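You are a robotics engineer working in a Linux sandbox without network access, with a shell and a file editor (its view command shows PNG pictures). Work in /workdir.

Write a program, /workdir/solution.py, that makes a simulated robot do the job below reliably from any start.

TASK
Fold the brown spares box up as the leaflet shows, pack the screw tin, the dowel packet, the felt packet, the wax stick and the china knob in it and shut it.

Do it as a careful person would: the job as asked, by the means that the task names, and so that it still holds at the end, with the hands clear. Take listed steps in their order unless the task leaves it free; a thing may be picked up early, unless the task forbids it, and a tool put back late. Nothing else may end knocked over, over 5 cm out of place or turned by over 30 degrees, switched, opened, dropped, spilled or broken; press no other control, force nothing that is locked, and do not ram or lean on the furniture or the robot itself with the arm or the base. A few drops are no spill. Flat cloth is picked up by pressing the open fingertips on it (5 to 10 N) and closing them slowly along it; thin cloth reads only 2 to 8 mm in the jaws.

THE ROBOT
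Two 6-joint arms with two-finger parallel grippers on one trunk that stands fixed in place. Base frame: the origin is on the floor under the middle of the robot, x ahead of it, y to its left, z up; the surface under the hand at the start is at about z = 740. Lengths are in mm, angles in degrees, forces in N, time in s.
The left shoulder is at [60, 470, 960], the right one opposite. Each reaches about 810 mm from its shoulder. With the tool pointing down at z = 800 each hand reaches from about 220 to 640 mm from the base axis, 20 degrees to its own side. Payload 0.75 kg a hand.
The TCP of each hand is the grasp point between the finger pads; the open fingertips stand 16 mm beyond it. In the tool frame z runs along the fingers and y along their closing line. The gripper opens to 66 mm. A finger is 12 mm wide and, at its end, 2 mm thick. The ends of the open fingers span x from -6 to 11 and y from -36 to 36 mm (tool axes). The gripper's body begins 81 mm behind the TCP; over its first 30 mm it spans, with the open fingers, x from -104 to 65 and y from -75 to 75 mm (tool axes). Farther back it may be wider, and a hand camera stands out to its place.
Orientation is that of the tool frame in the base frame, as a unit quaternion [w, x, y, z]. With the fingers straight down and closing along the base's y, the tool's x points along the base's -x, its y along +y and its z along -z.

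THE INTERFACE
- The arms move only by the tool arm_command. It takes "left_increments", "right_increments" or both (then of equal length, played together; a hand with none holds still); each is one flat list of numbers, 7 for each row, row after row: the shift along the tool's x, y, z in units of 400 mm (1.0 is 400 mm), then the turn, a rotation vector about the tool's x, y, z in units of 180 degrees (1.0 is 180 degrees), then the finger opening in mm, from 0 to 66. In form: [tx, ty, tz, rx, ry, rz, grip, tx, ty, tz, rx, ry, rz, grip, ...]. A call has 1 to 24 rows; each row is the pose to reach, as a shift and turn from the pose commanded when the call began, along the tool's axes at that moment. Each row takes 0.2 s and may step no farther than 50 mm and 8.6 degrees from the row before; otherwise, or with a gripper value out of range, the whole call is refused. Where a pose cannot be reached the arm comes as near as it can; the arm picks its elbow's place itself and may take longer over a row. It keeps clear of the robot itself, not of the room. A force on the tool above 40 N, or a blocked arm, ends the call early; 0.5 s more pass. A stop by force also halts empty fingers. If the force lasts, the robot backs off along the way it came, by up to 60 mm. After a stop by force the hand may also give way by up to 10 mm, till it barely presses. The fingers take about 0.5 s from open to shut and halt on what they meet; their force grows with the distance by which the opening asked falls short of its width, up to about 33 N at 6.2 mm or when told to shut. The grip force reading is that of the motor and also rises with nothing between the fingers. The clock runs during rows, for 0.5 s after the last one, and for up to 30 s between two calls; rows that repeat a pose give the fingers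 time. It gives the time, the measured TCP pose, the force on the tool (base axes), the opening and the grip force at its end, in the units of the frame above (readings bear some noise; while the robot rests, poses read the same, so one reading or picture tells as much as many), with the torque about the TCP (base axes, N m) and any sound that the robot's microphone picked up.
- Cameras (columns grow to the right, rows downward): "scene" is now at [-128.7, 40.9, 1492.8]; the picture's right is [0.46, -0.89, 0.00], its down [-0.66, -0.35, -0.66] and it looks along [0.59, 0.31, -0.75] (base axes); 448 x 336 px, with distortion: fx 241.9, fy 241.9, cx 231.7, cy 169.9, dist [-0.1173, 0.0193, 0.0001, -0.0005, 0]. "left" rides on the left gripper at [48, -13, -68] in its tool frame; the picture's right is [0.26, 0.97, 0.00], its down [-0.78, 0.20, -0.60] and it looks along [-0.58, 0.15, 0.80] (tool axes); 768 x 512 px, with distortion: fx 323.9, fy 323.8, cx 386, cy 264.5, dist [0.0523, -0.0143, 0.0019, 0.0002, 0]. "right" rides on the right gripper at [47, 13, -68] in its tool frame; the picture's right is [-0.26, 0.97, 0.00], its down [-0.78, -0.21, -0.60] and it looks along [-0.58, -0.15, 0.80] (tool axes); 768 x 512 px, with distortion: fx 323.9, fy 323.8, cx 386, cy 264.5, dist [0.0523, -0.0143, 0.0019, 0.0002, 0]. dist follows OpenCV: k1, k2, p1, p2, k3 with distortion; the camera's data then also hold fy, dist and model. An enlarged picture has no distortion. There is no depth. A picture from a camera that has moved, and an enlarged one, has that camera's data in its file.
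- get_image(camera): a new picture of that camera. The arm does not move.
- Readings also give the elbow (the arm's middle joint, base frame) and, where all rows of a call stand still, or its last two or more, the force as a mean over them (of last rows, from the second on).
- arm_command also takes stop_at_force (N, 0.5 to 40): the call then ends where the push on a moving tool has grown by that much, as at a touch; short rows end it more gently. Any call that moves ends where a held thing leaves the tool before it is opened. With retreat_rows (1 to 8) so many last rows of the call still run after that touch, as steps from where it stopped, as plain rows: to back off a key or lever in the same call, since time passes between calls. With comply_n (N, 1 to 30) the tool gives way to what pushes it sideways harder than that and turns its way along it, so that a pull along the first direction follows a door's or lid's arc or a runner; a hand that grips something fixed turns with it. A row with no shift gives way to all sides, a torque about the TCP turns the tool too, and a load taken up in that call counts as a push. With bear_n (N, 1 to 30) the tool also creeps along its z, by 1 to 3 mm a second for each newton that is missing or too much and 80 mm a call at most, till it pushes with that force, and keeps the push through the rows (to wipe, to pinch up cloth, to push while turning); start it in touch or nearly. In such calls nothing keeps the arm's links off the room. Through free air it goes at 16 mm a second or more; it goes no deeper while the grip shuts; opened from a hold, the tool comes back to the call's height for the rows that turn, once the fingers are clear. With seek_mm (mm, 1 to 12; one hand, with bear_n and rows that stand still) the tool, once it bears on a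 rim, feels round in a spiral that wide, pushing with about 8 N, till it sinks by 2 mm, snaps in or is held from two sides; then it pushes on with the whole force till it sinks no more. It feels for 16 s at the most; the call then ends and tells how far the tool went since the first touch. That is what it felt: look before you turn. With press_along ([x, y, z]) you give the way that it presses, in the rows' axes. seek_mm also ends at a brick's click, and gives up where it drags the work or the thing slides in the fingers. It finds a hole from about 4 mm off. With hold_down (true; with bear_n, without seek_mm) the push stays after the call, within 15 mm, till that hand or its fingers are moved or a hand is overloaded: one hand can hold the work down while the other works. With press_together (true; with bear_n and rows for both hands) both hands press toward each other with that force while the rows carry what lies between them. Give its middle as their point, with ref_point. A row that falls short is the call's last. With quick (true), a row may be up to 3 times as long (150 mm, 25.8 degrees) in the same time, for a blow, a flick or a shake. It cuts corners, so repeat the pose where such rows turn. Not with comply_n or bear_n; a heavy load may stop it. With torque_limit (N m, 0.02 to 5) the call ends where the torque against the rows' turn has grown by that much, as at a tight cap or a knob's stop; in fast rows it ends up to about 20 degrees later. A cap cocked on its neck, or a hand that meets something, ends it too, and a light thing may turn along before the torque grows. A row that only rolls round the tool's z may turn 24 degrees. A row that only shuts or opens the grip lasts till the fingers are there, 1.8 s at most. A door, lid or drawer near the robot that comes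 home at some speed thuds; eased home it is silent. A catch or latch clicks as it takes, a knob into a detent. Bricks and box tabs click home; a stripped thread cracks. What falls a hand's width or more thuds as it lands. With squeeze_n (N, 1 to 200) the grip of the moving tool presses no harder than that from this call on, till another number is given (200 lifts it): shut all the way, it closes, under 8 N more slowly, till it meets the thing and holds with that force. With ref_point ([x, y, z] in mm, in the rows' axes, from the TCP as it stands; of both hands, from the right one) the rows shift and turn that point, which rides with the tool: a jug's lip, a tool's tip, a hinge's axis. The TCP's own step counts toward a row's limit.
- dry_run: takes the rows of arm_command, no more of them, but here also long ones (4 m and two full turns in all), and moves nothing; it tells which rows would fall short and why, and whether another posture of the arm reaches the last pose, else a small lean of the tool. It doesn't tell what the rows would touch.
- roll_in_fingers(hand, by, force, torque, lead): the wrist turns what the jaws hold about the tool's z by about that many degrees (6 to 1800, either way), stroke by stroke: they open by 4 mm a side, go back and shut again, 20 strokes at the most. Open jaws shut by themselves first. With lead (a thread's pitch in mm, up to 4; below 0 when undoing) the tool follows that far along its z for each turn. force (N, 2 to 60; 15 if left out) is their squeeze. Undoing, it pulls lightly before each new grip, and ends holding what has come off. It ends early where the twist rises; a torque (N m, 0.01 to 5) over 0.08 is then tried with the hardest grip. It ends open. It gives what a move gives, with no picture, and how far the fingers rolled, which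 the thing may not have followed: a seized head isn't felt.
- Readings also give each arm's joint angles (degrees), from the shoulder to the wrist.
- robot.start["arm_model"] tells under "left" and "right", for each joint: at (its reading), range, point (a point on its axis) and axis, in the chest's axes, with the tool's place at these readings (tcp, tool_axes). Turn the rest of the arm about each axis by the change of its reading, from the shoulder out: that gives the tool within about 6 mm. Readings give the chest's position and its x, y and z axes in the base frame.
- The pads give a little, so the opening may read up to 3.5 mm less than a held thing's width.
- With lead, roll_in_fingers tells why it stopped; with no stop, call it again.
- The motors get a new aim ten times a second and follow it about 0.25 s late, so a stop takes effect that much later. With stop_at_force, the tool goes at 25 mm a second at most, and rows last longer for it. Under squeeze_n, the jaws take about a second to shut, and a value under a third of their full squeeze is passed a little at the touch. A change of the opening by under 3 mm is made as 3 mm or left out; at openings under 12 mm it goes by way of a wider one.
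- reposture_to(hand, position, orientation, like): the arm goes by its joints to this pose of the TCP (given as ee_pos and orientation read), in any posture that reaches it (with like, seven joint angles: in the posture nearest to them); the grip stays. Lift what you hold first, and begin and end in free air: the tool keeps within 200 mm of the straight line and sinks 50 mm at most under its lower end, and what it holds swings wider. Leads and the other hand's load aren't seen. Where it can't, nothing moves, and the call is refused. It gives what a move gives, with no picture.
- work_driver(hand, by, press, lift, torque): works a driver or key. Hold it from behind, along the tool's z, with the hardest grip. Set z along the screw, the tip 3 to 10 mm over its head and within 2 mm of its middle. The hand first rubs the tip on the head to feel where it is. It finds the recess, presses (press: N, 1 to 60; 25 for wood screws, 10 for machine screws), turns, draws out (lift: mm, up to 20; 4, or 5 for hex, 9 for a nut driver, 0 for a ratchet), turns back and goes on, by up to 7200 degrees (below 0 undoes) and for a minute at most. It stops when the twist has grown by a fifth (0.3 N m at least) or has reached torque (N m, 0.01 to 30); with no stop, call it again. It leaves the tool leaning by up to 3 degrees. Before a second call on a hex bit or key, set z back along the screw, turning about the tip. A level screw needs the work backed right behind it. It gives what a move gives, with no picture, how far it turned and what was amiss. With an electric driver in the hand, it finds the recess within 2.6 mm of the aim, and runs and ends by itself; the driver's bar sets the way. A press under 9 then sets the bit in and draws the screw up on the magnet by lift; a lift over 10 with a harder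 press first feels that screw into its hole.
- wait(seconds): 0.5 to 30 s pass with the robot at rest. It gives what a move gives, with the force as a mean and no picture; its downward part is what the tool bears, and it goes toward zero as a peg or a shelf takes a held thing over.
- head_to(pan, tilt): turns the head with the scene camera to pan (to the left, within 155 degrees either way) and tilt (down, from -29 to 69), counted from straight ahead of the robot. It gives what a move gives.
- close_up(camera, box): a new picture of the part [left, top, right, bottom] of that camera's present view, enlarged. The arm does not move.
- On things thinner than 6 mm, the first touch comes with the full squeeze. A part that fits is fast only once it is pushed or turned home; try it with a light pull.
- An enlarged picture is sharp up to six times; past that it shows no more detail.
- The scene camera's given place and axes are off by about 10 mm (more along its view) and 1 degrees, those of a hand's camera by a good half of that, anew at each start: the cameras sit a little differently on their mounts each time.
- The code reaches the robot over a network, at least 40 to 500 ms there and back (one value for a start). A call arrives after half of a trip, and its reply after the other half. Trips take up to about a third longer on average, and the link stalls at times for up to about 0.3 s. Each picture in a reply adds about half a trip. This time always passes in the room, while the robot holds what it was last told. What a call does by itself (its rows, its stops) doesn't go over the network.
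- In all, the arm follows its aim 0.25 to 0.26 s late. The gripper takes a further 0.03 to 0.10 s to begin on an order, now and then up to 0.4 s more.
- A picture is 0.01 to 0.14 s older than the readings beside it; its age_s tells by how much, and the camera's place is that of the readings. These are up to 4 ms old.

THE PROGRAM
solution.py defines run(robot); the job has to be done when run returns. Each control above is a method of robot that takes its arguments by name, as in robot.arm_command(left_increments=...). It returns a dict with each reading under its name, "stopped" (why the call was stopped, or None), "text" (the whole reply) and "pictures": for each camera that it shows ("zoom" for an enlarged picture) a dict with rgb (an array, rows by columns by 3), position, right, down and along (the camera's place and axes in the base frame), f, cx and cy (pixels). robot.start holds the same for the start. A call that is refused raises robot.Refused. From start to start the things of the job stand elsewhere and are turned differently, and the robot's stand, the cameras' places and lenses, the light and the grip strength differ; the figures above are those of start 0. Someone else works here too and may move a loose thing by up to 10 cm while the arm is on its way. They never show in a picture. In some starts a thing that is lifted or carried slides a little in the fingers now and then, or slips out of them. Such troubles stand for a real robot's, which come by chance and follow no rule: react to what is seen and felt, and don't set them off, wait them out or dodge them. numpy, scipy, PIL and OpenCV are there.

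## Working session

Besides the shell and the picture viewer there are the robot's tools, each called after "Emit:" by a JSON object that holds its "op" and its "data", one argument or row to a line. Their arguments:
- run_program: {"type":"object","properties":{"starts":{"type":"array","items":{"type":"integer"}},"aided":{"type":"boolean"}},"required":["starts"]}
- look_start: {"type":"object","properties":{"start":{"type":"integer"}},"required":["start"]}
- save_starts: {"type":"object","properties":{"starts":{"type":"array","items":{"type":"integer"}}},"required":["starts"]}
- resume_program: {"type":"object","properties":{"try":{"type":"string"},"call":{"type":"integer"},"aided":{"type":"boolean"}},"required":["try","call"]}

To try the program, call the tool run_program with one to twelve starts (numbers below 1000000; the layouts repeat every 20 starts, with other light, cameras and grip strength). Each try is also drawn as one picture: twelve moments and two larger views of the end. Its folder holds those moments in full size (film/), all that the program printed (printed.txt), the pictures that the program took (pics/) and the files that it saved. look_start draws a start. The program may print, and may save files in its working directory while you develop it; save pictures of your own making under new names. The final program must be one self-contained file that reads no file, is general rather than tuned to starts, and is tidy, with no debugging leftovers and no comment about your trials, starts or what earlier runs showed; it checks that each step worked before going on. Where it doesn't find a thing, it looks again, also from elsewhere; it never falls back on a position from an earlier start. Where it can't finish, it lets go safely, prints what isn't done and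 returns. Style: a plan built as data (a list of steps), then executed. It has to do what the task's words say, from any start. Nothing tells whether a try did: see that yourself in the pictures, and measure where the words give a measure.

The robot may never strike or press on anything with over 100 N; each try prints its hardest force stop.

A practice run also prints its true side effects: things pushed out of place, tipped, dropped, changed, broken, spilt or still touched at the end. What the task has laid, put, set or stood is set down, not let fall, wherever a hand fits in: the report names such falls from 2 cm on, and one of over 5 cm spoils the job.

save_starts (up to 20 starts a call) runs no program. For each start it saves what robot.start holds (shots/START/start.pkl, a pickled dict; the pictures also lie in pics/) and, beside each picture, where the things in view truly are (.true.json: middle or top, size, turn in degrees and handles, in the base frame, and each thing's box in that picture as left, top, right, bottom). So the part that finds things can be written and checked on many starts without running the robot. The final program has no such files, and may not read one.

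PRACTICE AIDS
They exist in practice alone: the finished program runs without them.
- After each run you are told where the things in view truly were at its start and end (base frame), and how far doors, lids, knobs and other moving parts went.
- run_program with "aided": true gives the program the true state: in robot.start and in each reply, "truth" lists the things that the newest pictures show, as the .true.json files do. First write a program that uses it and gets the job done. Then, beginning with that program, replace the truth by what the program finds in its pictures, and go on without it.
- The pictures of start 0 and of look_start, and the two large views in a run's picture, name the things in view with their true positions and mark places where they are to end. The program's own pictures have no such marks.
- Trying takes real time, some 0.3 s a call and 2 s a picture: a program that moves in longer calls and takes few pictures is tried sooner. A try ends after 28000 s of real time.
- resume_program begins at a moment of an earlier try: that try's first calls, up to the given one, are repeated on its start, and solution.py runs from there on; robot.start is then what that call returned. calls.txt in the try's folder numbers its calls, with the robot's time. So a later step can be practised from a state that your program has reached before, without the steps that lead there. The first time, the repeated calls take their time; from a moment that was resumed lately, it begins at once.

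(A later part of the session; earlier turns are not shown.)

Emit:
{"op": "run_program", "data": {
  "starts": [300,303,304,307,309,311,313,314,316,317,318,319],
  "aided": false
}}

```text
start 300: the program ran to its end; ended at 1320 s after 891 calls; force stops 1, the hardest at 40 N; side effects: none; picture: runs/122_start300/film.png
truly, at the start (base frame, mm): brown spares box middle [469.0, 388.0, 741.0], turned 36.0 degrees; screw tin middle [464.0, 103.0, 753.0], turned -92.0 degrees; brown spares box inside top [468.0, 389.0, 743.0], turned 36.0 degrees; dowel packet middle [371.0, 82.0, 753.0], turned -86.0 degrees; felt packet middle [458.0, 19.0, 752.0], turned -100.0 degrees; wax stick middle [366.0, -34.0, 752.0], turned -97.0 degrees; china knob middle [457.0, -59.0, 756.0], turned -92.0 degrees; flat grey tray middle [414.0, 22.0, 745.0], turned -92.0 degrees; brown spares box left side middle [369.0, 315.0, 741.0], turned to 0.0 degrees (shut 90.0, open 0.0); brown spares box left back ear middle [305.0, 402.0, 741.0], turned to 0.0 degrees (shut 90.0, open 0.0); brown spares box left front ear middle [432.0, 228.0, 741.0], turned to -0.0 degrees (shut 90.0, open 0.0); brown spares box left lid wing middle [250.0, 496.0, 741.0], turned to 0.0 degrees (shut 90.0, open 0.0); brown spares box back wall middle [404.0, 476.0, 741.0], turned to -0.0 degrees (shut 90.0, open 0.0); brown spares box front wall middle [533.0, 300.0, 741.0], turned to -0.0 degrees (shut 90.0, open 0.0)
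truly, at the end (base frame, mm): brown spares box middle [439.0, 451.0, 742.0], turned -2.0 degrees; screw tin middle [464.0, 103.0, 753.0], turned -92.0 degrees; brown spares box inside top [439.0, 453.0, 743.0], turned -2.0 degrees; dowel packet middle [371.0, 82.0, 753.0], turned -86.0 degrees; felt packet middle [458.0, 19.0, 752.0], turned -100.0 degrees; wax stick middle [366.0, -34.0, 752.0], turned -97.0 degrees; china knob middle [457.0, -59.0, 756.0], turned -92.0 degrees; brown spares box left back ear middle [374.0, 536.0, 769.0], turned to 80.2 degrees (shut 90.0, open 0.0); brown spares box left side middle [343.0, 454.0, 769.0], turned to 90.1 degrees (shut 90.0, open 0.0); brown spares box wall top middle [437.0, 373.0, 798.0], turned to 69.7 degrees (shut 90.0, open 0.0); brown spares box back wall middle [442.0, 560.0, 742.0], turned to -0.0 degrees (shut 90.0, open 0.0); brown spares box left lid wing middle [332.0, 671.0, 742.0], turned to 0.2 degrees (shut 90.0, open 0.0); brown spares box right back ear middle [509.0, 532.0, 769.0], turned to 80.4 degrees (shut 90.0, open 0.0); brown spares box lid middle [445.0, 664.0, 741.0], turned to 0.0 degrees (shut 90.0, open 0.0); brown spares box inner wall middle [437.0, 377.0, 772.0], turned to 108.8 degrees (shut 90.0, open 0.0); brown spares box front wall middle [437.0, 370.0, 769.0], turned to 89.8 degrees (shut 90.0, open 0.0)
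truly, parts that move: brown spares box left side turns from 90 (shut) to 0 (open) degrees: 0 at the start, 0 to 152.3 on the way, 90.1 at the end; brown spares box left back ear turns from 90 (shut) to 0 (open) degrees: 0 at the start, -49.1 to 143.3 on the way, 80.2 at the end; brown spares box left front ear turns from 90 (shut) to 0 (open) degrees: -0 at the start, -49.2 to 151.2 on the way, 89.6 at the end; brown spares box left lid wing turns from 90 (shut) to 0 (open) degrees: 0 at the start, 0 to 0.2 on the way, 0.2 at the end; brown spares box back wall turns from 90 (shut) to 0 (open) degrees: -0 at the start, -1.2 to 0.1 on the way, -0 at the end; brown spares box front wall turns from 90 (shut) to 0 (open) degrees: -0 at the start, -0.3 to 114.4 on the way, 89.8 at the end; brown spares box lid turns from 90 (shut) to 0 (open) degrees: -0 at the start, -0 to 1 on the way, 0 at the end; brown spares box right back ear turns from 90 (shut) to 0 (open) degrees: 0 at the start, -29.9 to 143 on the way, 80.4 at the end
Backing off from squeeze: stopped in row 7 (left hand): the force on the tool passed its limit at 40 N (the readings are from after the stop); the commanded pose is now the measured one
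Not done: roll the front wall over the ears, crease the flap, crease the left wing, crease the right wing, crease the back wall, find the parts, pack the screw tin, pack the dowel packet, pack the felt packet, pack the wax stick, pack the china knob, put the tray back, shut the lid, take the hand away

start 303: the program ran to its end; ended at 2093 s after 1344 calls; force stops 0; side effects: none; picture: runs/122_start303/film.png
truly, at the start (base frame, mm): brown spares box middle [455.0, 399.0, 741.0], turned -17.0 degrees; screw tin middle [462.0, 111.0, 753.0], turned -85.0 degrees; brown spares box inside top [456.0, 400.0, 743.0], turned -17.0 degrees; dowel packet middle [373.0, 78.0, 753.0], turned -79.0 degrees; felt packet middle [468.0, 27.0, 752.0], turned -93.0 degrees; wax stick middle [384.0, -38.0, 752.0], turned -90.0 degrees; china knob middle [477.0, -51.0, 756.0], turned -85.0 degrees; flat grey tray middle [424.0, 24.0, 745.0], turned -85.0 degrees; brown spares box front wall middle [424.0, 294.0, 741.0], turned to -0.0 degrees (shut 90.0, open 0.0); brown spares box wall top middle [415.0, 264.0, 741.0], turned to -0.0 degrees (shut 90.0, open 0.0); brown spares box inner wall middle [406.0, 235.0, 741.0], turned to -0.0 degrees (shut 90.0, open 0.0); brown spares box left front ear middle [305.0, 331.0, 741.0], turned to -0.0 degrees (shut 90.0, open 0.0); brown spares box left side middle [336.0, 434.0, 741.0], turned to 0.0 degrees (shut 90.0, open 0.0); brown spares box right front ear middle [543.0, 260.0, 741.0], turned to -0.0 degrees (shut 90.0, open 0.0); brown spares box right side middle [574.0, 363.0, 741.0], turned to 0.0 degrees (shut 90.0, open 0.0); brown spares box back wall middle [486.0, 503.0, 741.0], turned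 to -0.0 degrees (shut 90.0, open 0.0)
truly, at the end (base frame, mm): brown spares box left lid wing middle [359.0, 423.0, 774.0], turned to 88.1 degrees (shut 90.0, open 0.0); brown spares box lid middle [452.0, 426.0, 795.0], turned to 93.1 degrees (shut 90.0, open 0.0); brown spares box back wall middle [452.0, 501.0, 769.0], turned to 87.7 degrees (shut 90.0, open 0.0); brown spares box left side middle [355.0, 419.0, 769.0], turned to 89.4 degrees (shut 90.0, open 0.0); brown spares box wall top middle [451.0, 340.0, 796.0], turned to 90.8 degrees (shut 90.0, open 0.0); brown spares box lid flap middle [451.0, 348.0, 771.0], turned to 86.7 degrees (shut 90.0, open 0.0); brown spares box right lid wing middle [544.0, 422.0, 774.0], turned to 89.0 degrees (shut 90.0, open 0.0); brown spares box front wall middle [451.0, 337.0, 769.0], turned to 89.5 degrees (shut 90.0, open 0.0); brown spares box right side middle [548.0, 418.0, 769.0], turned to 89.4 degrees (shut 90.0, open 0.0)
truly, parts that move: brown spares box front wall turns from 90 (shut) to 0 (open) degrees: -0 at the start, -0.1 to 116.3 on the way, 89.5 at the end; brown spares box wall top turns from 90 (shut) to 0 (open) degrees: -0 at the start, -0 to 148 on the way, 90.8 at the end; brown spares box inner wall turns from 90 (shut) to 0 (open) degrees: -0 at the start, -4.4 to 109.1 on the way, 88.5 at the end; brown spares box left front ear turns from 90 (shut) to 0 (open) degrees: -0 at the start, -32.3 to 155.5 on the way, 89.6 at the end; brown spares box left side turns from 90 (shut) to 0 (open) degrees: 0 at the start, 0 to 148 on the way, 89.4 at the end; brown spares box right front ear turns from 90 (shut) to 0 (open) degrees: -0 at the start, -29.8 to 156.5 on the way, 89.6 at the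 end; brown spares box right side turns from 90 (shut) to 0 (open) degrees: 0 at the start, 0 to 149.2 on the way, 89.4 at the end; brown spares box back wall turns from 90 (shut) to 0 (open) degrees: -0 at the start, -0.2 to 87.7 on the way, 87.7 at the end
The box is folded, packed and shut.

start 304: the program ran to its end; ended at 2305 s after 1407 calls; force stops 0; side effects: none; picture: runs/122_start304/film.png
truly, at the start (base frame, mm): brown spares box middle [479.0, 398.0, 741.0], turned -7.0 degrees; screw tin middle [487.0, -39.0, 753.0], turned 176.0 degrees; brown spares box inside top [479.0, 400.0, 743.0], turned -7.0 degrees; dowel packet middle [469.0, 54.0, 753.0], turned -178.0 degrees; felt packet middle [403.0, -32.0, 752.0], turned 168.0 degrees; wax stick middle [353.0, 62.0, 752.0], turned 171.0 degrees; china knob middle [325.0, -28.0, 756.0], turned 176.0 degrees; flat grey tray middle [408.0, 12.0, 745.0], turned 176.0 degrees; brown spares box left front ear middle [342.0, 306.0, 741.0], turned to -0.0 degrees (shut 90.0, open 0.0); brown spares box left side middle [355.0, 413.0, 741.0], turned to 0.0 degrees (shut 90.0, open 0.0); brown spares box front wall middle [465.0, 289.0, 741.0], turned to -0.0 degrees (shut 90.0, open 0.0); brown spares box wall top middle [461.0, 259.0, 741.0], turned to -0.0 degrees (shut 90.0, open 0.0); brown spares box inner wall middle [458.0, 229.0, 741.0], turned to -0.0 degrees (shut 90.0, open 0.0); brown spares box left back ear middle [369.0, 520.0, 741.0], turned to 0.0 degrees (shut 90.0, open 0.0); brown spares box back wall middle [492.0, 506.0, 741.0], turned to -0.0 degrees (shut 90.0, open 0.0); brown spares box right front ear middle [588.0, 276.0, 741.0], turned to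 -0.0 degrees (shut 90.0, open 0.0)
truly, at the end (base frame, mm): brown spares box back wall middle [442.0, 501.0, 769.0], turned to 87.7 degrees (shut 90.0, open 0.0); brown spares box lid middle [445.0, 426.0, 796.0], turned to 92.5 degrees (shut 90.0, open 0.0); brown spares box left lid wing middle [352.0, 419.0, 775.0], turned to 88.7 degrees (shut 90.0, open 0.0); brown spares box left side middle [348.0, 416.0, 769.0], turned to 89.4 degrees (shut 90.0, open 0.0); brown spares box wall top middle [447.0, 340.0, 796.0], turned to 90.7 degrees (shut 90.0, open 0.0); brown spares box lid flap middle [447.0, 348.0, 773.0], turned to 87.3 degrees (shut 90.0, open 0.0); brown spares box right lid wing middle [536.0, 425.0, 775.0], turned to 90.7 degrees (shut 90.0, open 0.0); brown spares box right side middle [542.0, 422.0, 769.0], turned to 89.4 degrees (shut 90.0, open 0.0); brown spares box front wall middle [447.0, 337.0, 769.0], turned to 89.5 degrees (shut 90.0, open 0.0)
truly, parts that move: brown spares box left front ear turns from 90 (shut) to 0 (open) degrees: -0 at the start, -38.3 to 149.6 on the way, 89.6 at the end; brown spares box left side turns from 90 (shut) to 0 (open) degrees: 0 at the start, 0 to 149.4 on the way, 89.4 at the end; brown spares box front wall turns from 90 (shut) to 0 (open) degrees: -0 at the start, -0.1 to 108.9 on the way, 89.5 at the end; brown spares box wall top turns from 90 (shut) to 0 (open) degrees: -0 at the start, -0 to 150.9 on the way, 90.7 at the end; brown spares box inner wall turns from 90 (shut) to 0 (open) degrees: -0 at the start, -1.5 to 103.2 on the way, 88.5 at the end; brown spares box left back ear turns from 90 (shut) to 0 (open) degrees: 0 at the start, -38.3 to 142.9 on the way, 89.5 at the end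; brown spares box back wall turns from 90 (shut) to 0 (open) degrees: -0 at the start, -0.2 to 87.7 on the way, 87.7 at the end; brown spares box right front ear turns from 90 (shut) to 0 (open) degrees: -0 at the start, -33.8 to 149.7 on the way, 89.6 at the end
The box is folded, packed and shut.

start 307: the program ran to its end; ended at 2472 s after 1396 calls; force stops 0; side effects: none; picture: runs/122_start307/film.png
truly, at the start (base frame, mm): brown spares box middle [423.0, 401.0, 741.0], turned 30.0 degrees; screw tin middle [457.0, 99.0, 753.0], turned -93.0 degrees; brown spares box inside top [423.0, 403.0, 743.0], turned 30.0 degrees; dowel packet middle [363.0, 80.0, 753.0], turned -87.0 degrees; felt packet middle [450.0, 15.0, 752.0], turned -101.0 degrees; wax stick middle [357.0, -36.0, 752.0], turned -98.0 degrees; china knob middle [447.0, -63.0, 756.0], turned -93.0 degrees; flat grey tray middle [406.0, 19.0, 745.0], turned -93.0 degrees; brown spares box back wall middle [369.0, 496.0, 741.0], turned to -0.0 degrees (shut 90.0, open 0.0); brown spares box front wall middle [478.0, 306.0, 741.0], turned to -0.0 degrees (shut 90.0, open 0.0); brown spares box right side middle [531.0, 463.0, 741.0], turned to -0.0 degrees (shut 90.0, open 0.0); brown spares box left side middle [316.0, 339.0, 741.0], turned to 0.0 degrees (shut 90.0, open 0.0); brown spares box wall top middle [493.0, 280.0, 741.0], turned to -0.0 degrees (shut 90.0, open 0.0); brown spares box right back ear middle [477.0, 556.0, 741.0], turned to 0.0 degrees (shut 90.0, open 0.0); brown spares box left back ear middle [262.0, 432.0, 741.0], turned to 0.0 degrees (shut 90.0, open 0.0); brown spares box right front ear middle [585.0, 370.0, 741.0], turned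 to -0.0 degrees (shut 90.0, open 0.0)
truly, at the end (base frame, mm): brown spares box left lid wing middle [354.0, 417.0, 774.0], turned to 89.9 degrees (shut 90.0, open 0.0); brown spares box lid middle [446.0, 418.0, 796.0], turned to 92.9 degrees (shut 90.0, open 0.0); brown spares box back wall middle [448.0, 494.0, 769.0], turned to 87.7 degrees (shut 90.0, open 0.0); brown spares box left side middle [349.0, 413.0, 769.0], turned to 89.4 degrees (shut 90.0, open 0.0); brown spares box wall top middle [444.0, 332.0, 796.0], turned to 91.7 degrees (shut 90.0, open 0.0); brown spares box lid flap middle [444.0, 341.0, 772.0], turned to 86.8 degrees (shut 90.0, open 0.0); brown spares box inner wall middle [444.0, 336.0, 769.0], turned to 87.6 degrees (shut 90.0, open 0.0); brown spares box right lid wing middle [538.0, 412.0, 774.0], turned to 90.2 degrees (shut 90.0, open 0.0); brown spares box front wall middle [444.0, 329.0, 769.0], turned to 89.5 degrees (shut 90.0, open 0.0); brown spares box right side middle [543.0, 408.0, 769.0], turned to 89.4 degrees (shut 90.0, open 0.0)
truly, parts that move: brown spares box back wall turns from 90 (shut) to 0 (open) degrees: -0 at the start, -0.3 to 87.7 on the way, 87.7 at the end; brown spares box front wall turns from 90 (shut) to 0 (open) degrees: -0 at the start, -0.1 to 112.4 on the way, 89.5 at the end; brown spares box right side turns from 90 (shut) to 0 (open) degrees: -0 at the start, -0 to 148.9 on the way, 89.4 at the end; brown spares box left side turns from 90 (shut) to 0 (open) degrees: 0 at the start, 0 to 148.5 on the way, 89.4 at the end; brown spares box wall top turns from 90 (shut) to 0 (open) degrees: -0 at the start, -0 to 152.1 on the way, 91.7 at the end; brown spares box right back ear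 turns from 90 (shut) to 0 (open) degrees: 0 at the start, -29 to 143.2 on the way, 89.5 at the end; brown spares box left back ear turns from 90 (shut) to 0 (open) degrees: 0 at the start, -34.1 to 140.4 on the way, 89.5 at the end; brown spares box right front ear turns from 90 (shut) to 0 (open) degrees: -0 at the start, -28.8 to 151 on the way, 89.6 at the end
The box is folded, packed and shut.

start 309: the program ran to its end; ended at 2845 s after 1651 calls; force stops 2, the hardest at 41 N; side effects: none; picture: runs/122_start309/film.png
truly, at the start (base frame, mm): brown spares box middle [380.0, 404.0, 741.0], turned 23.0 degrees; screw tin middle [378.0, -69.0, 753.0], turned 113.0 degrees; brown spares box inside top [379.0, 405.0, 743.0], turned 23.0 degrees; dowel packet middle [453.0, -11.0, 753.0], turned 119.0 degrees; felt packet middle [347.0, 10.0, 752.0], turned 105.0 degrees; wax stick middle [408.0, 96.0, 752.0], turned 108.0 degrees; china knob middle [314.0, 81.0, 756.0], turned 113.0 degrees; flat grey tray middle [388.0, 25.0, 745.0], turned 113.0 degrees; brown spares box front wall middle [423.0, 303.0, 741.0], turned to -0.0 degrees (shut 90.0, open 0.0); brown spares box wall top middle [435.0, 275.0, 741.0], turned to -0.0 degrees (shut 90.0, open 0.0); brown spares box inner wall middle [447.0, 247.0, 741.0], turned to -0.0 degrees (shut 90.0, open 0.0); brown spares box right front ear middle [536.0, 353.0, 741.0], turned to -0.0 degrees (shut 90.0, open 0.0); brown spares box right side middle [494.0, 452.0, 741.0], turned to -0.0 degrees (shut 90.0, open 0.0); brown spares box left front ear middle [308.0, 256.0, 741.0], turned to -0.0 degrees (shut 90.0, open 0.0); brown spares box left side middle [266.0, 355.0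, 741.0], turned to 0.0 degrees (shut 90.0, open 0.0); brown spares box back wall middle [337.0, 504.0, 741.0], turned to -0.0 degrees (shut 90.0, open 0.0)
truly, at the end (base frame, mm): brown spares box lid middle [404.0, 424.0, 795.0], turned to 93.2 degrees (shut 90.0, open 0.0); brown spares box back wall middle [403.0, 500.0, 769.0], turned to 87.7 degrees (shut 90.0, open 0.0); brown spares box left lid wing middle [312.0, 419.0, 774.0], turned to 88.8 degrees (shut 90.0, open 0.0); brown spares box left side middle [308.0, 415.0, 769.0], turned to 89.4 degrees (shut 90.0, open 0.0); brown spares box wall top middle [406.0, 338.0, 796.0], turned to 91.6 degrees (shut 90.0, open 0.0); brown spares box right lid wing middle [497.0, 423.0, 774.0], turned to 88.7 degrees (shut 90.0, open 0.0); brown spares box right side middle [501.0, 419.0, 769.0], turned to 89.4 degrees (shut 90.0, open 0.0); brown spares box lid flap middle [406.0, 347.0, 771.0], turned to 86.6 degrees (shut 90.0, open 0.0); brown spares box inner wall middle [406.0, 342.0, 769.0], turned to 87.7 degrees (shut 90.0, open 0.0); brown spares box front wall middle [406.0, 335.0, 769.0], turned to 89.5 degrees (shut 90.0, open 0.0)
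truly, parts that move: brown spares box front wall turns from 90 (shut) to 0 (open) degrees: -0 at the start, -0.1 to 111.6 on the way, 89.5 at the end; brown spares box wall top turns from 90 (shut) to 0 (open) degrees: -0 at the start, -0 to 148.3 on the way, 91.6 at the end; brown spares box inner wall turns from 90 (shut) to 0 (open) degrees: -0 at the start, -2.3 to 102.4 on the way, 87.7 at the end; brown spares box right front ear turns from 90 (shut) to 0 (open) degrees: -0 at the start, -32.2 to 151.3 on the way, 89.6 at the end; brown spares box right side turns from 90 (shut) to 0 (open) degrees: -0 at the start, -0 to 149.8 on the way, 89.4 at the end; brown spares box left front ear turns from 90 (shut) to 0 (open) degrees: -0 at the start, -29.5 to 151.1 on the way, 89.6 at the end; brown spares box left side turns from 90 (shut) to 0 (open) degrees: 0 at the start, 0 to 147.2 on the way, 89.4 at the end; brown spares box back wall turns from 90 (shut) to 0 (open) degrees: -0 at the start, -0.3 to 87.7 on the way, 87.7 at the end
Backing off from squeeze: stopped in row 3 (left hand): the force on the tool passed its limit at 40 N (the readings are from after the stop); the commanded pose is now the measured one
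Backing off from squeeze: stopped in row 3 (left hand): the force on the tool passed its limit at 41 N (the readings are from after the stop); the commanded pose is now the measured one
The box is folded, packed and shut.

start 311: the program ran to its end; ended at 2629 s after 1613 calls; force stops 0; side effects: none; picture: runs/122_start311/film.png
truly, at the start (base frame, mm): brown spares box middle [449.0, 404.0, 741.0], turned 11.0 degrees; screw tin middle [489.0, -63.0, 753.0], turned 160.0 degrees; brown spares box inside top [448.0, 405.0, 743.0], turned 11.0 degrees; dowel packet middle [497.0, 32.0, 753.0], turned 166.0 degrees; felt packet middle [410.0, -33.0, 752.0], turned 152.0 degrees; wax stick middle [388.0, 71.0, 752.0], turned 155.0 degrees; china knob middle [336.0, -8.0, 756.0], turned 160.0 degrees; flat grey tray middle [427.0, 8.0, 745.0], turned 160.0 degrees; brown spares box left side middle [327.0, 381.0, 741.0], turned to 0.0 degrees (shut 90.0, open 0.0); brown spares box left front ear middle [347.0, 275.0, 741.0], turned to -0.0 degrees (shut 90.0, open 0.0); brown spares box front wall middle [469.0, 296.0, 741.0], turned to -0.0 degrees (shut 90.0, open 0.0); brown spares box wall top middle [475.0, 266.0, 741.0], turned to -0.0 degrees (shut 90.0, open 0.0); brown spares box left back ear middle [307.0, 486.0, 741.0], turned to 0.0 degrees (shut 90.0, open 0.0); brown spares box inner wall middle [480.0, 236.0, 741.0], turned to -0.0 degrees (shut 90.0, open 0.0); brown spares box back wall middle [429.0, 511.0, 741.0], turned to -0.0 degrees (shut 90.0, open 0.0); brown spares box right side middle [571.0, 427.0, 741.0], turned to 0.0 degrees (shut 90.0, open 0.0)
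truly, at the end (base frame, mm): brown spares box left lid wing middle [356.0, 429.0, 774.0], turned to 88.1 degrees (shut 90.0, open 0.0); brown spares box lid middle [448.0, 434.0, 795.0], turned to 93.0 degrees (shut 90.0, open 0.0); brown spares box back wall middle [447.0, 510.0, 769.0], turned to 87.7 degrees (shut 90.0, open 0.0); brown spares box left side middle [352.0, 425.0, 769.0], turned to 89.4 degrees (shut 90.0, open 0.0); brown spares box wall top middle [450.0, 348.0, 796.0], turned to 92.2 degrees (shut 90.0, open 0.0); brown spares box lid flap middle [450.0, 357.0, 771.0], turned to 86.8 degrees (shut 90.0, open 0.0); brown spares box inner wall middle [450.0, 352.0, 769.0], turned to 87.0 degrees (shut 90.0, open 0.0); brown spares box right lid wing middle [540.0, 432.0, 774.0], turned to 89.9 degrees (shut 90.0, open 0.0); brown spares box front wall middle [450.0, 345.0, 769.0], turned to 89.5 degrees (shut 90.0, open 0.0); brown spares box right side middle [545.0, 428.0, 769.0], turned to 89.4 degrees (shut 90.0, open 0.0)
truly, parts that move: brown spares box left side turns from 90 (shut) to 0 (open) degrees: 0 at the start, 0 to 153.1 on the way, 89.4 at the end; brown spares box left front ear turns from 90 (shut) to 0 (open) degrees: -0 at the start, -53.3 to 151.9 on the way, 89.6 at the end; brown spares box front wall turns from 90 (shut) to 0 (open) degrees: -0 at the start, -1.1 to 110.3 on the way, 89.5 at the end; brown spares box wall top turns from 90 (shut) to 0 (open) degrees: -0 at the start, -0.2 to 150.9 on the way, 92.2 at the end; brown spares box left back ear turns from 90 (shut) to 0 (open) degrees: 0 at the start, -53.3 to 143 on the way, 89.5 at the end; brown spares box inner wall turns from 90 (shut) to 0 (open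) degrees: -0 at the start, -1.9 to 109 on the way, 87 at the end; brown spares box back wall turns from 90 (shut) to 0 (open) degrees: -0 at the start, -5.3 to 87.7 on the way, 87.7 at the end; brown spares box right side turns from 90 (shut) to 0 (open) degrees: 0 at the start, 0 to 150.3 on the way, 89.4 at the end
Backing off from move_part: stopped in row 12 (left hand): the held thing left the tool; the commanded pose is now the measured one
The box is folded, packed and shut.

start 313: the program ran to its end; ended at 2292 s after 1527 calls; force stops 0; side effects: none; picture: runs/122_start313/film.png
truly, at the start (base frame, mm): brown spares box middle [463.0, 362.0, 741.0], turned 0.0 degrees; screw tin middle [513.0, -65.0, 753.0], turned 176.0 degrees; brown spares box inside top [463.0, 364.0, 743.0], turned 0.0 degrees; dowel packet middle [495.0, 29.0, 753.0], turned -178.0 degrees; felt packet middle [429.0, -57.0, 752.0], turned 168.0 degrees; wax stick middle [379.0, 37.0, 752.0], turned 171.0 degrees; china knob middle [351.0, -53.0, 756.0], turned 176.0 degrees; flat grey tray middle [434.0, -13.0, 745.0], turned 176.0 degrees; brown spares box left side middle [339.0, 361.0, 741.0], turned to 0.0 degrees (shut 90.0, open 0.0); brown spares box back wall middle [463.0, 471.0, 741.0], turned to -0.0 degrees (shut 90.0, open 0.0); brown spares box left back ear middle [339.0, 469.0, 741.0], turned to 0.0 degrees (shut 90.0, open 0.0); brown spares box front wall middle [464.0, 253.0, 741.0], turned to -0.0 degrees (shut 90.0, open 0.0); brown spares box left front ear middle [340.0, 253.0, 741.0], turned to -0.0 degrees (shut 90.0, open 0.0); brown spares box right side middle [588.0, 363.0, 741.0], turned to 0.0 degrees (shut 90.0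, open 0.0); brown spares box wall top middle [464.0, 222.0, 741.0], turned to -0.0 degrees (shut 90.0, open 0.0); brown spares box lid middle [462.0, 575.0, 741.0], turned to 0.0 degrees (shut 90.0, open 0.0)
truly, at the end (base frame, mm): brown spares box back wall middle [444.0, 467.0, 769.0], turned to 87.7 degrees (shut 90.0, open 0.0); brown spares box lid middle [445.0, 392.0, 795.0], turned to 93.0 degrees (shut 90.0, open 0.0); brown spares box left lid wing middle [352.0, 387.0, 774.0], turned to 88.1 degrees (shut 90.0, open 0.0); brown spares box left side middle [348.0, 383.0, 769.0], turned to 89.4 degrees (shut 90.0, open 0.0); brown spares box wall top middle [446.0, 306.0, 796.0], turned to 91.6 degrees (shut 90.0, open 0.0); brown spares box right lid wing middle [538.0, 390.0, 774.0], turned to 88.6 degrees (shut 90.0, open 0.0); brown spares box lid flap middle [446.0, 315.0, 771.0], turned to 86.8 degrees (shut 90.0, open 0.0); brown spares box right side middle [542.0, 386.0, 769.0], turned to 89.4 degrees (shut 90.0, open 0.0); brown spares box inner wall middle [446.0, 310.0, 769.0], turned to 87.7 degrees (shut 90.0, open 0.0); brown spares box front wall middle [447.0, 303.0, 769.0], turned to 89.5 degrees (shut 90.0, open 0.0)
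truly, parts that move: brown spares box left side turns from 90 (shut) to 0 (open) degrees: 0 at the start, 0 to 147.2 on the way, 89.4 at the end; brown spares box back wall turns from 90 (shut) to 0 (open) degrees: -0 at the start, -0.2 to 87.7 on the way, 87.7 at the end; brown spares box left back ear turns from 90 (shut) to 0 (open) degrees: 0 at the start, -28.5 to 144.7 on the way, 89.5 at the end; brown spares box front wall turns from 90 (shut) to 0 (open) degrees: -0 at the start, -0.4 to 113.6 on the way, 89.5 at the end; brown spares box left front ear turns from 90 (shut) to 0 (open) degrees: -0 at the start, -28.5 to 152.4 on the way, 89.6 at the end; brown spares box right side turns from 90 (shut) to 0 (open) degrees: 0 at the start, 0 to 149.2 on the way, 89.4 at the end; brown spares box wall top turns from 90 (shut) to 0 (open) degrees: -0 at the start, -0 to 149.3 on the way, 91.6 at the end; brown spares box lid turns from 90 (shut) to 0 (open) degrees: 0 at the start, 0 to 93 on the way, 93 at the end
The box is folded, packed and shut.

start 314: the program ran to its end; ended at 2187 s after 1396 calls; force stops 0; side effects: none; picture: runs/122_start314/film.png
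truly, at the start (base frame, mm): brown spares box middle [429.0, 404.0, 741.0], turned -11.0 degrees; screw tin middle [460.0, 99.0, 753.0], turned -87.0 degrees; brown spares box inside top [429.0, 406.0, 743.0], turned -11.0 degrees; dowel packet middle [369.0, 69.0, 753.0], turned -81.0 degrees; felt packet middle [462.0, 14.0, 752.0], turned -95.0 degrees; wax stick middle [375.0, -47.0, 752.0], turned -92.0 degrees; china knob middle [468.0, -64.0, 756.0], turned -87.0 degrees; brown spares box front wall middle [409.0, 297.0, 741.0], turned to -0.0 degrees (shut 90.0, open 0.0); brown spares box left side middle [306.0, 427.0, 741.0], turned to 0.0 degrees (shut 90.0, open 0.0); brown spares box left front ear middle [287.0, 321.0, 741.0], turned to -0.0 degrees (shut 90.0, open 0.0); brown spares box wall top middle [403.0, 267.0, 741.0], turned to -0.0 degrees (shut 90.0, open 0.0); brown spares box inner wall middle [397.0, 237.0, 741.0], turned to -0.0 degrees (shut 90.0, open 0.0); brown spares box back wall middle [449.0, 512.0, 741.0], turned to -0.0 degrees (shut 90.0, open 0.0); brown spares box left back ear middle [326.0, 533.0, 741.0], turned to 0.0 degrees (shut 90.0, open 0.0); brown spares box right side middle [551.0, 382.0, 741.0], turned to 0.0 degrees (shut 90.0, open 0.0); brown spares box right front ear middle [531.0, 276.0, 741.0], turned to -0.0 degrees (shut 90.0, open 0.0)
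truly, at the end (base frame, mm): brown spares box lid middle [449.0, 423.0, 796.0], turned to 92.5 degrees (shut 90.0, open 0.0); brown spares box left lid wing middle [356.0, 420.0, 775.0], turned to 88.1 degrees (shut 90.0, open 0.0); brown spares box back wall middle [448.0, 499.0, 769.0], turned to 87.7 degrees (shut 90.0, open 0.0); brown spares box left side middle [352.0, 416.0, 769.0], turned to 89.4 degrees (shut 90.0, open 0.0); brown spares box wall top middle [449.0, 338.0, 796.0], turned to 92.1 degrees (shut 90.0, open 0.0); brown spares box lid flap middle [449.0, 346.0, 773.0], turned to 87.2 degrees (shut 90.0, open 0.0); brown spares box right lid wing middle [541.0, 420.0, 775.0], turned to 89.3 degrees (shut 90.0, open 0.0); brown spares box inner wall middle [449.0, 342.0, 769.0], turned to 87.1 degrees (shut 90.0, open 0.0); brown spares box front wall middle [449.0, 334.0, 769.0], turned to 89.5 degrees (shut 90.0, open 0.0); brown spares box right side middle [545.0, 417.0, 769.0], turned to 89.4 degrees (shut 90.0, open 0.0)
truly, parts that move: brown spares box front wall turns from 90 (shut) to 0 (open) degrees: -0 at the start, -0.1 to 108.2 on the way, 89.5 at the end; brown spares box left side turns from 90 (shut) to 0 (open) degrees: 0 at the start, 0 to 149.7 on the way, 89.4 at the end; brown spares box left front ear turns from 90 (shut) to 0 (open) degrees: -0 at the start, -39.7 to 147.2 on the way, 89.6 at the end; brown spares box wall top turns from 90 (shut) to 0 (open) degrees: -0 at the start, -0 to 152 on the way, 92.1 at the end; brown spares box inner wall turns from 90 (shut) to 0 (open) degrees: -0 at the start, -1.2 to 105.8 on the way, 87.1 at the end; brown spares box back wall turns from 90 (shut) to 0 (open) degrees: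 -0 at the start, -0.1 to 87.7 on the way, 87.7 at the end; brown spares box left back ear turns from 90 (shut) to 0 (open) degrees: 0 at the start, -39.6 to 143 on the way, 89.5 at the end; brown spares box right side turns from 90 (shut) to 0 (open) degrees: 0 at the start, 0 to 150.8 on the way, 89.4 at the end
Backing off from move_part: the fingers met something above the screw tin
The box is folded, packed and shut.

start 316: the program ran to its end; ended at 2580 s after 1396 calls; force stops 1, the hardest at 40 N; side effects: none; picture: runs/122_start316/film.png
truly, at the start (base frame, mm): brown spares box middle [448.0, 349.0, 741.0], turned -3.0 degrees; screw tin middle [406.0, 44.0, 753.0], turned -19.0 degrees; brown spares box inside top [448.0, 351.0, 743.0], turned -3.0 degrees; dowel packet middle [400.0, -51.0, 753.0], turned -13.0 degrees; felt packet middle [486.0, 15.0, 752.0], turned -27.0 degrees; wax stick middle [510.0, -88.0, 752.0], turned -24.0 degrees; china knob middle [560.0, -8.0, 756.0], turned -19.0 degrees; brown spares box front wall middle [443.0, 240.0, 741.0], turned to -0.0 degrees (shut 90.0, open 0.0); brown spares box left front ear middle [319.0, 247.0, 741.0], turned to -0.0 degrees (shut 90.0, open 0.0); brown spares box wall top middle [441.0, 209.0, 741.0], turned to -0.0 degrees (shut 90.0, open 0.0); brown spares box inner wall middle [440.0, 179.0, 741.0], turned to -0.0 degrees (shut 90.0, open 0.0); brown spares box left side middle [324.0, 355.0, 741.0], turned to 0.0 degrees (shut 90.0, open 0.0); brown spares box right front ear middle [567.0, 236.0, 741.0], turned to -0.0 degrees (shut 90.0, open 0.0); brown spares box right side middle [572.0, 343.0, 741.0], turned to 0.0 degrees (shut 90.0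, open 0.0); brown spares box left back ear middle [329.0, 462.0, 741.0], turned to 0.0 degrees (shut 90.0, open 0.0); brown spares box back wall middle [453.0, 458.0, 741.0], turned to -0.0 degrees (shut 90.0, open 0.0)
truly, at the end (base frame, mm): brown spares box back wall middle [454.0, 439.0, 769.0], turned to 87.7 degrees (shut 90.0, open 0.0); brown spares box lid middle [454.0, 363.0, 796.0], turned to 93.0 degrees (shut 90.0, open 0.0); brown spares box left lid wing middle [361.0, 360.0, 774.0], turned to 89.1 degrees (shut 90.0, open 0.0); brown spares box left side middle [357.0, 356.0, 769.0], turned to 89.4 degrees (shut 90.0, open 0.0); brown spares box wall top middle [454.0, 278.0, 796.0], turned to 91.4 degrees (shut 90.0, open 0.0); brown spares box right lid wing middle [546.0, 360.0, 774.0], turned to 90.4 degrees (shut 90.0, open 0.0); brown spares box right side middle [551.0, 356.0, 769.0], turned to 89.4 degrees (shut 90.0, open 0.0); brown spares box lid flap middle [454.0, 286.0, 771.0], turned to 86.8 degrees (shut 90.0, open 0.0); brown spares box inner wall middle [454.0, 281.0, 769.0], turned to 87.8 degrees (shut 90.0, open 0.0); brown spares box front wall middle [454.0, 274.0, 769.0], turned to 89.5 degrees (shut 90.0, open 0.0)
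truly, parts that move: brown spares box front wall turns from 90 (shut) to 0 (open) degrees: -0 at the start, -0.1 to 114.7 on the way, 89.5 at the end; brown spares box left front ear turns from 90 (shut) to 0 (open) degrees: -0 at the start, -34 to 152.9 on the way, 89.6 at the end; brown spares box wall top turns from 90 (shut) to 0 (open) degrees: -0 at the start, -0 to 150.4 on the way, 91.4 at the end; brown spares box inner wall turns from 90 (shut) to 0 (open) degrees: -0 at the start, -2.9 to 107.4 on the way, 87.8 at the end; brown spares box left side turns from 90 (shut) to 0 (open) degrees: 0 at the start, 0 to 148.4 on the way, 89.4 at the end; brown spares box right front ear turns from 90 (shut) to 0 (open) degrees: -0 at the start, -38.8 to 153 on the way, 89.6 at the end; brown spares box right side turns from 90 (shut) to 0 (open) degrees: 0 at the start, 0 to 151.4 on the way, 89.4 at the end; brown spares box left back ear turns from 90 (shut) to 0 (open) degrees: 0 at the start, -33.9 to 141.8 on the way, 89.5 at the end
Backing off from squeeze: stopped in row 1 (left hand): the force on the tool passed its limit at 40 N (the readings are from after the stop); the commanded pose is now the measured one
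The box is folded, packed and shut.

start 317: the program ran to its end; ended at 2254 s after 1473 calls; force stops 1, the hardest at 40 N; side effects: none; picture: runs/122_start317/film.png
truly, at the start (base frame, mm): brown spares box middle [413.0, 380.0, 741.0], turned -29.0 degrees; screw tin middle [534.0, 16.0, 753.0], turned -158.0 degrees; brown spares box inside top [414.0, 382.0, 743.0], turned -29.0 degrees; dowel packet middle [476.0, 92.0, 753.0], turned -152.0 degrees; felt packet middle [455.0, -14.0, 752.0], turned -166.0 degrees; wax stick middle [369.0, 48.0, 752.0], turned -163.0 degrees; china knob middle [383.0, -46.0, 756.0], turned -158.0 degrees; flat grey tray middle [440.0, 27.0, 745.0], turned -158.0 degrees; brown spares box front wall middle [360.0, 285.0, 741.0], turned to -0.0 degrees (shut 90.0, open 0.0); brown spares box wall top middle [344.0, 258.0, 741.0], turned to -0.0 degrees (shut 90.0, open 0.0); brown spares box inner wall middle [329.0, 231.0, 741.0], turned to -0.0 degrees (shut 90.0, open 0.0); brown spares box right front ear middle [468.0, 225.0, 741.0], turned to -0.0 degrees (shut 90.0, open 0.0); brown spares box left front ear middle [252.0, 347.0, 741.0], turned to -0.0 degrees (shut 90.0, open 0.0); brown spares box right side middle [521.0, 319.0, 741.0], turned to 0.0 degrees (shut 90.0, open 0.0); brown spares box left side middle [305.0, 441.0, 741.0], turned to 0.0 degrees (shut 90.0, open 0.0); brown spares box back wall middle [467.0, 475.0, 741.0], turned to -0.0 degrees (shut 90.0, open 0.0)
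truly, at the end (base frame, mm): brown spares box back wall middle [405.0, 481.0, 769.0], turned to 88.2 degrees (shut 90.0, open 0.0); brown spares box lid middle [405.0, 405.0, 796.0], turned to 92.5 degrees (shut 90.0, open 0.0); brown spares box left lid wing middle [312.0, 402.0, 774.0], turned to 88.7 degrees (shut 90.0, open 0.0); brown spares box left side middle [308.0, 399.0, 769.0], turned to 89.4 degrees (shut 90.0, open 0.0); brown spares box wall top middle [404.0, 320.0, 796.0], turned to 91.7 degrees (shut 90.0, open 0.0); brown spares box right lid wing middle [498.0, 401.0, 774.0], turned to 88.1 degrees (shut 90.0, open 0.0); brown spares box right side middle [502.0, 397.0, 769.0], turned to 89.4 degrees (shut 90.0, open 0.0); brown spares box lid flap middle [404.0, 328.0, 772.0], turned to 87.4 degrees (shut 90.0, open 0.0); brown spares box inner wall middle [404.0, 323.0, 769.0], turned to 87.6 degrees (shut 90.0, open 0.0); brown spares box front wall middle [404.0, 316.0, 769.0], turned to 89.5 degrees (shut 90.0, open 0.0)
truly, parts that move: brown spares box front wall turns from 90 (shut) to 0 (open) degrees: -0 at the start, -0.1 to 112.9 on the way, 89.5 at the end; brown spares box wall top turns from 90 (shut) to 0 (open) degrees: -0 at the start, -0 to 151.7 on the way, 91.7 at the end; brown spares box inner wall turns from 90 (shut) to 0 (open) degrees: -0 at the start, -1.5 to 102 on the way, 87.6 at the end; brown spares box right front ear turns from 90 (shut) to 0 (open) degrees: -0 at the start, -29.9 to 153 on the way, 89.6 at the end; brown spares box left front ear turns from 90 (shut) to 0 (open) degrees: -0 at the start, -27.9 to 152.7 on the way, 89.6 at the end; brown spares box right side turns from 90 (shut) to 0 (open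) degrees: 0 at the start, 0 to 149.1 on the way, 89.4 at the end; brown spares box left side turns from 90 (shut) to 0 (open) degrees: 0 at the start, 0 to 147 on the way, 89.4 at the end; brown spares box back wall turns from 90 (shut) to 0 (open) degrees: -0 at the start, -0.2 to 88.2 on the way, 88.2 at the end
Backing off from squeeze: stopped in row 1 (left hand): the force on the tool passed its limit at 40 N (the readings are from after the stop); the commanded pose is now the measured one
The box is folded, packed and shut.

start 318: the program ran to its end; ended at 2264 s after 1424 calls; force stops 0; side effects: none; picture: runs/122_start318/film.png
truly, at the start (base frame, mm): brown spares box middle [489.0, 378.0, 741.0], turned 15.0 degrees; screw tin middle [372.0, -31.0, 753.0], turned 68.0 degrees; brown spares box inside top [489.0, 379.0, 743.0], turned 15.0 degrees; dowel packet middle [466.0, -43.0, 753.0], turned 74.0 degrees; felt packet middle [406.0, 47.0, 752.0], turned 60.0 degrees; wax stick middle [510.0, 65.0, 752.0], turned 63.0 degrees; china knob middle [433.0, 120.0, 756.0], turned 68.0 degrees; flat grey tray middle [446.0, 29.0, 745.0], turned 68.0 degrees; brown spares box left side middle [369.0, 346.0, 741.0], turned to 0.0 degrees (shut 90.0, open 0.0); brown spares box left back ear middle [342.0, 450.0, 741.0], turned to 0.0 degrees (shut 90.0, open 0.0); brown spares box left front ear middle [397.0, 242.0, 741.0], turned to -0.0 degrees (shut 90.0, open 0.0); brown spares box inner wall middle [533.0, 213.0, 741.0], turned to -0.0 degrees (shut 90.0, open 0.0); brown spares box back wall middle [461.0, 483.0, 741.0], turned to -0.0 degrees (shut 90.0, open 0.0); brown spares box wall top middle [525.0, 242.0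, 741.0], turned to -0.0 degrees (shut 90.0, open 0.0); brown spares box left lid wing middle [324.0, 558.0, 741.0], turned to 0.0 degrees (shut 90.0, open 0.0); brown spares box front wall middle [517.0, 272.0, 741.0], turned to -0.0 degrees (shut 90.0, open 0.0)
truly, at the end (base frame, mm): brown spares box back wall middle [449.0, 479.0, 769.0], turned to 88.3 degrees (shut 90.0, open 0.0); brown spares box left lid wing middle [357.0, 400.0, 775.0], turned to 88.1 degrees (shut 90.0, open 0.0); brown spares box lid middle [449.0, 404.0, 796.0], turned to 92.1 degrees (shut 90.0, open 0.0); brown spares box left side middle [352.0, 396.0, 769.0], turned to 89.3 degrees (shut 90.0, open 0.0); brown spares box wall top middle [450.0, 319.0, 796.0], turned to 90.7 degrees (shut 90.0, open 0.0); brown spares box lid flap middle [450.0, 327.0, 772.0], turned to 87.8 degrees (shut 90.0, open 0.0); brown spares box right lid wing middle [542.0, 401.0, 775.0], turned to 88.1 degrees (shut 90.0, open 0.0); brown spares box right side middle [546.0, 398.0, 769.0], turned to 89.3 degrees (shut 90.0, open 0.0); brown spares box front wall middle [450.0, 315.0, 769.0], turned to 89.5 degrees (shut 90.0, open 0.0)
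truly, parts that move: brown spares box left side turns from 90 (shut) to 0 (open) degrees: 0 at the start, 0 to 148.5 on the way, 89.3 at the end; brown spares box left back ear turns from 90 (shut) to 0 (open) degrees: 0 at the start, -34.6 to 141 on the way, 89.5 at the end; brown spares box left front ear turns from 90 (shut) to 0 (open) degrees: -0 at the start, -34.6 to 150.2 on the way, 89.6 at the end; brown spares box inner wall turns from 90 (shut) to 0 (open) degrees: -0 at the start, -1.2 to 108.9 on the way, 88.6 at the end; brown spares box back wall turns from 90 (shut) to 0 (open) degrees: -0 at the start, -0.3 to 88.3 on the way, 88.3 at the end; brown spares box wall top turns from 90 (shut) to 0 (open) degrees: -0 at the start, -0 to 147.8 on the way, 90.7 at the end; brown spares box left lid wing turns from 90 (shut) to 0 (open) degrees: 0 at the start, 0 to 155.4 on the way, 88.1 at the end; brown spares box front wall turns from 90 (shut) to 0 (open) degrees: -0 at the start, -0.1 to 107 on the way, 89.5 at the end
The box is folded, packed and shut.

start 319: the program ran to its end; ended at 2088 s after 1357 calls; force stops 0; side effects: none; picture: runs/122_start319/film.png
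truly, at the start (base frame, mm): brown spares box middle [458.0, 397.0, 741.0], turned -9.0 degrees; screw tin middle [477.0, 126.0, 753.0], turned -90.0 degrees; brown spares box inside top [459.0, 399.0, 743.0], turned -9.0 degrees; dowel packet middle [385.0, 101.0, 753.0], turned -84.0 degrees; felt packet middle [475.0, 41.0, 752.0], turned -98.0 degrees; wax stick middle [385.0, -15.0, 752.0], turned -95.0 degrees; china knob middle [477.0, -37.0, 756.0], turned -90.0 degrees; brown spares box left front ear middle [320.0, 309.0, 741.0], turned to -0.0 degrees (shut 90.0, open 0.0); brown spares box left side middle [336.0, 416.0, 741.0], turned to 0.0 degrees (shut 90.0, open 0.0); brown spares box front wall middle [442.0, 289.0, 741.0], turned to -0.0 degrees (shut 90.0, open 0.0); brown spares box wall top middle [437.0, 258.0, 741.0], turned to -0.0 degrees (shut 90.0, open 0.0); brown spares box inner wall middle [432.0, 228.0, 741.0], turned to -0.0 degrees (shut 90.0, open 0.0); brown spares box left back ear middle [352.0, 522.0, 741.0], turned to 0.0 degrees (shut 90.0, open 0.0); brown spares box right front ear middle [565.0, 272.0, 741.0], turned to -0.0 degrees (shut 90.0, open 0.0); brown spares box back wall middle [475.0, 505.0, 741.0], turned to -0.0 degrees (shut 90.0, open 0.0); brown spares box right side middle [581.0, 378.0, 741.0], turned to 0.0 degrees (shut 90.0, open 0.0)
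truly, at the end (base frame, mm): brown spares box lid middle [445.0, 424.0, 796.0], turned to 92.8 degrees (shut 90.0, open 0.0); brown spares box left lid wing middle [352.0, 420.0, 775.0], turned to 88.2 degrees (shut 90.0, open 0.0); brown spares box back wall middle [444.0, 500.0, 769.0], turned to 87.7 degrees (shut 90.0, open 0.0); brown spares box left side middle [348.0, 416.0, 769.0], turned to 89.4 degrees (shut 90.0, open 0.0); brown spares box wall top middle [446.0, 339.0, 796.0], turned to 91.1 degrees (shut 90.0, open 0.0); brown spares box lid flap middle [445.0, 347.0, 772.0], turned to 87.0 degrees (shut 90.0, open 0.0); brown spares box right lid wing middle [537.0, 422.0, 775.0], turned to 89.2 degrees (shut 90.0, open 0.0); brown spares box inner wall middle [445.0, 342.0, 769.0], turned to 88.1 degrees (shut 90.0, open 0.0); brown spares box front wall middle [446.0, 335.0, 769.0], turned to 89.5 degrees (shut 90.0, open 0.0); brown spares box right side middle [541.0, 418.0, 769.0], turned to 89.4 degrees (shut 90.0, open 0.0)
truly, parts that move: brown spares box left front ear turns from 90 (shut) to 0 (open) degrees: -0 at the start, -45.7 to 154.8 on the way, 89.6 at the end; brown spares box left side turns from 90 (shut) to 0 (open) degrees: 0 at the start, 0 to 151.3 on the way, 89.4 at the end; brown spares box front wall turns from 90 (shut) to 0 (open) degrees: -0 at the start, -0.6 to 117.6 on the way, 89.5 at the end; brown spares box wall top turns from 90 (shut) to 0 (open) degrees: -0 at the start, -0 to 146.8 on the way, 91.1 at the end; brown spares box inner wall turns from 90 (shut) to 0 (open) degrees: -0 at the start, -1.3 to 108.7 on the way, 88.1 at the end; brown spares box left back ear turns from 90 (shut) to 0 (open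) degrees: 0 at the start, -45.6 to 139.7 on the way, 89.5 at the end; brown spares box right front ear turns from 90 (shut) to 0 (open) degrees: -0 at the start, -26.6 to 155.4 on the way, 89.6 at the end; brown spares box back wall turns from 90 (shut) to 0 (open) degrees: -0 at the start, -1.9 to 87.7 on the way, 87.7 at the end
The box is folded, packed and shut.
```

```bash
cd /workdir; ls runs/122_start300; ls runs/122_start300/pics | tail -30; tail -130 runs/122_start300/calls.txt | cut -c1-220
```

```text
calls.txt
film
film.png
pics
printed.txt
solution.py
861_left.json
861_left.png
864_left.json
864_left.png
867_left.json
867_left.png
885_left.json
885_left.png
888_left.json
888_left.png
891_left.json
891_left.png
894_left.json
894_left.png
911_left.json
911_left.png
914_left.json
914_left.png
917_left.json
917_left.png
920_left.json
920_left.png
938_left.json
938_left.png
941_left.json
941_left.png
944_left.json
944_left.png
947_left.json
947_left.png
762 1122.1 s arm_command
763 1123.5 s arm_command
764 1126.1 s wait
765 1128.4 s arm_command
766 1130.0 s arm_command
767 1131.1 s arm_command
768 1135.1 s reposture_to
769 1136.2 s wait
770 1136.2 s get_image
771 1139.1 s reposture_to
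772 1140.2 s wait
773 1140.2 s get_image
774 1142.0 s reposture_to
775 1143.0 s wait
776 1143.0 s get_image
777 1145.8 s reposture_to
778 1146.8 s wait
779 1146.8 s get_image
780 1150.5 s reposture_to
781 1151.8 s arm_command
782 1153.4 s arm_command
783 1157.7 s arm_command
784 1159.4 s arm_command
785 1160.7 s arm_command
786 1162.3 s arm_command
787 1164.0 s arm_command
788 1165.9 s arm_command
789 1166.6 s arm_command
790 1168.5 s arm_command
791 1170.4 s arm_command
792 1172.6 s arm_command
793 1174.0 s arm_command
794 1175.1 s arm_command
795 1177.1 s reposture_to
796 1178.1 s wait
797 1178.1 s get_image
798 1180.3 s reposture_to
799 1181.4 s wait
800 1181.4 s get_image
801 1183.2 s reposture_to
802 1184.2 s wait
803 1184.3 s get_image
804 1187.0 s reposture_to
805 1188.1 s wait
806 1188.1 s get_image
807 1194.8 s reposture_to
808 1196.2 s arm_command
809 1197.5 s arm_command
810 1199.3 s arm_command
811 1200.4 s arm_command
812 1201.6 s arm_command
813 1202.3 s reposture_to
814 1203.7 s arm_command
815 1205.8 s arm_command
816 1207.2 s arm_command
817 1209.1 s arm_command
818 1210.5 s arm_command
819 1211.8 s arm_command
820 1213.0 s arm_command
821 1214.9 s reposture_to
822 1215.9 s wait
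823 1216.0 s get_image
824 1218.2 s reposture_to
825 1219.2 s wait
826 1219.2 s get_image
827 1221.0 s reposture_to
828 1222.0 s wait
829 1222.1 s get_image
830 1224.8 s reposture_to
831 1225.8 s wait
832 1225.9 s get_image
833 1232.3 s reposture_to
834 1233.6 s arm_command
835 1235.0 s arm_command
836 1236.7 s arm_command
837 1237.9 s arm_command
838 1239.0 s arm_command
839 1239.8 s reposture_to
840 1241.2 s arm_command
841 1243.3 s arm_command
842 1244.7 s arm_command
843 1246.6 s arm_command
844 1247.9 s arm_command
845 1249.3 s arm_command
846 1250.4 s arm_command
847 1252.3 s reposture_to
848 1253.4 s wait
849 1253.4 s get_image
850 1255.6 s reposture_to
851 1256.7 s wait
852 1256.7 s get_image
853 1258.5 s reposture_to
854 1259.5 s wait
855 1259.6 s get_image
856 1262.3 s reposture_to
857 1263.3 s wait
858 1263.4 s get_image
859 1270.3 s reposture_to
860 1271.7 s arm_command
861 1273.0 s arm_command
862 1274.8 s arm_command
863 1275.9 s arm_command
864 1277.1 s arm_command
865 1277.9 s reposture_to
866 1279.2 s arm_command
867 1281.4 s arm_command
868 1282.8 s arm_command
869 1284.7 s arm_command
870 1286.4 s arm_command
871 1287.8 s arm_command
872 1288.9 s arm_command
873 1290.9 s reposture_to
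874 1291.9 s wait
875 1291.9 s get_image
876 1294.1 s reposture_to
877 1295.2 s wait
878 1295.2 s get_image
879 1297.0 s reposture_to
880 1298.0 s wait
881 1298.1 s get_image
882 1300.8 s reposture_to
883 1301.9 s wait
884 1301.9 s get_image
885 1309.1 s reposture_to
886 1310.4 s arm_command
887 1311.8 s arm_command
888 1313.5 s arm_command
889 1314.7 s arm_command
890 1318.4 s arm_command
891 1319.8 s reposture_to
```

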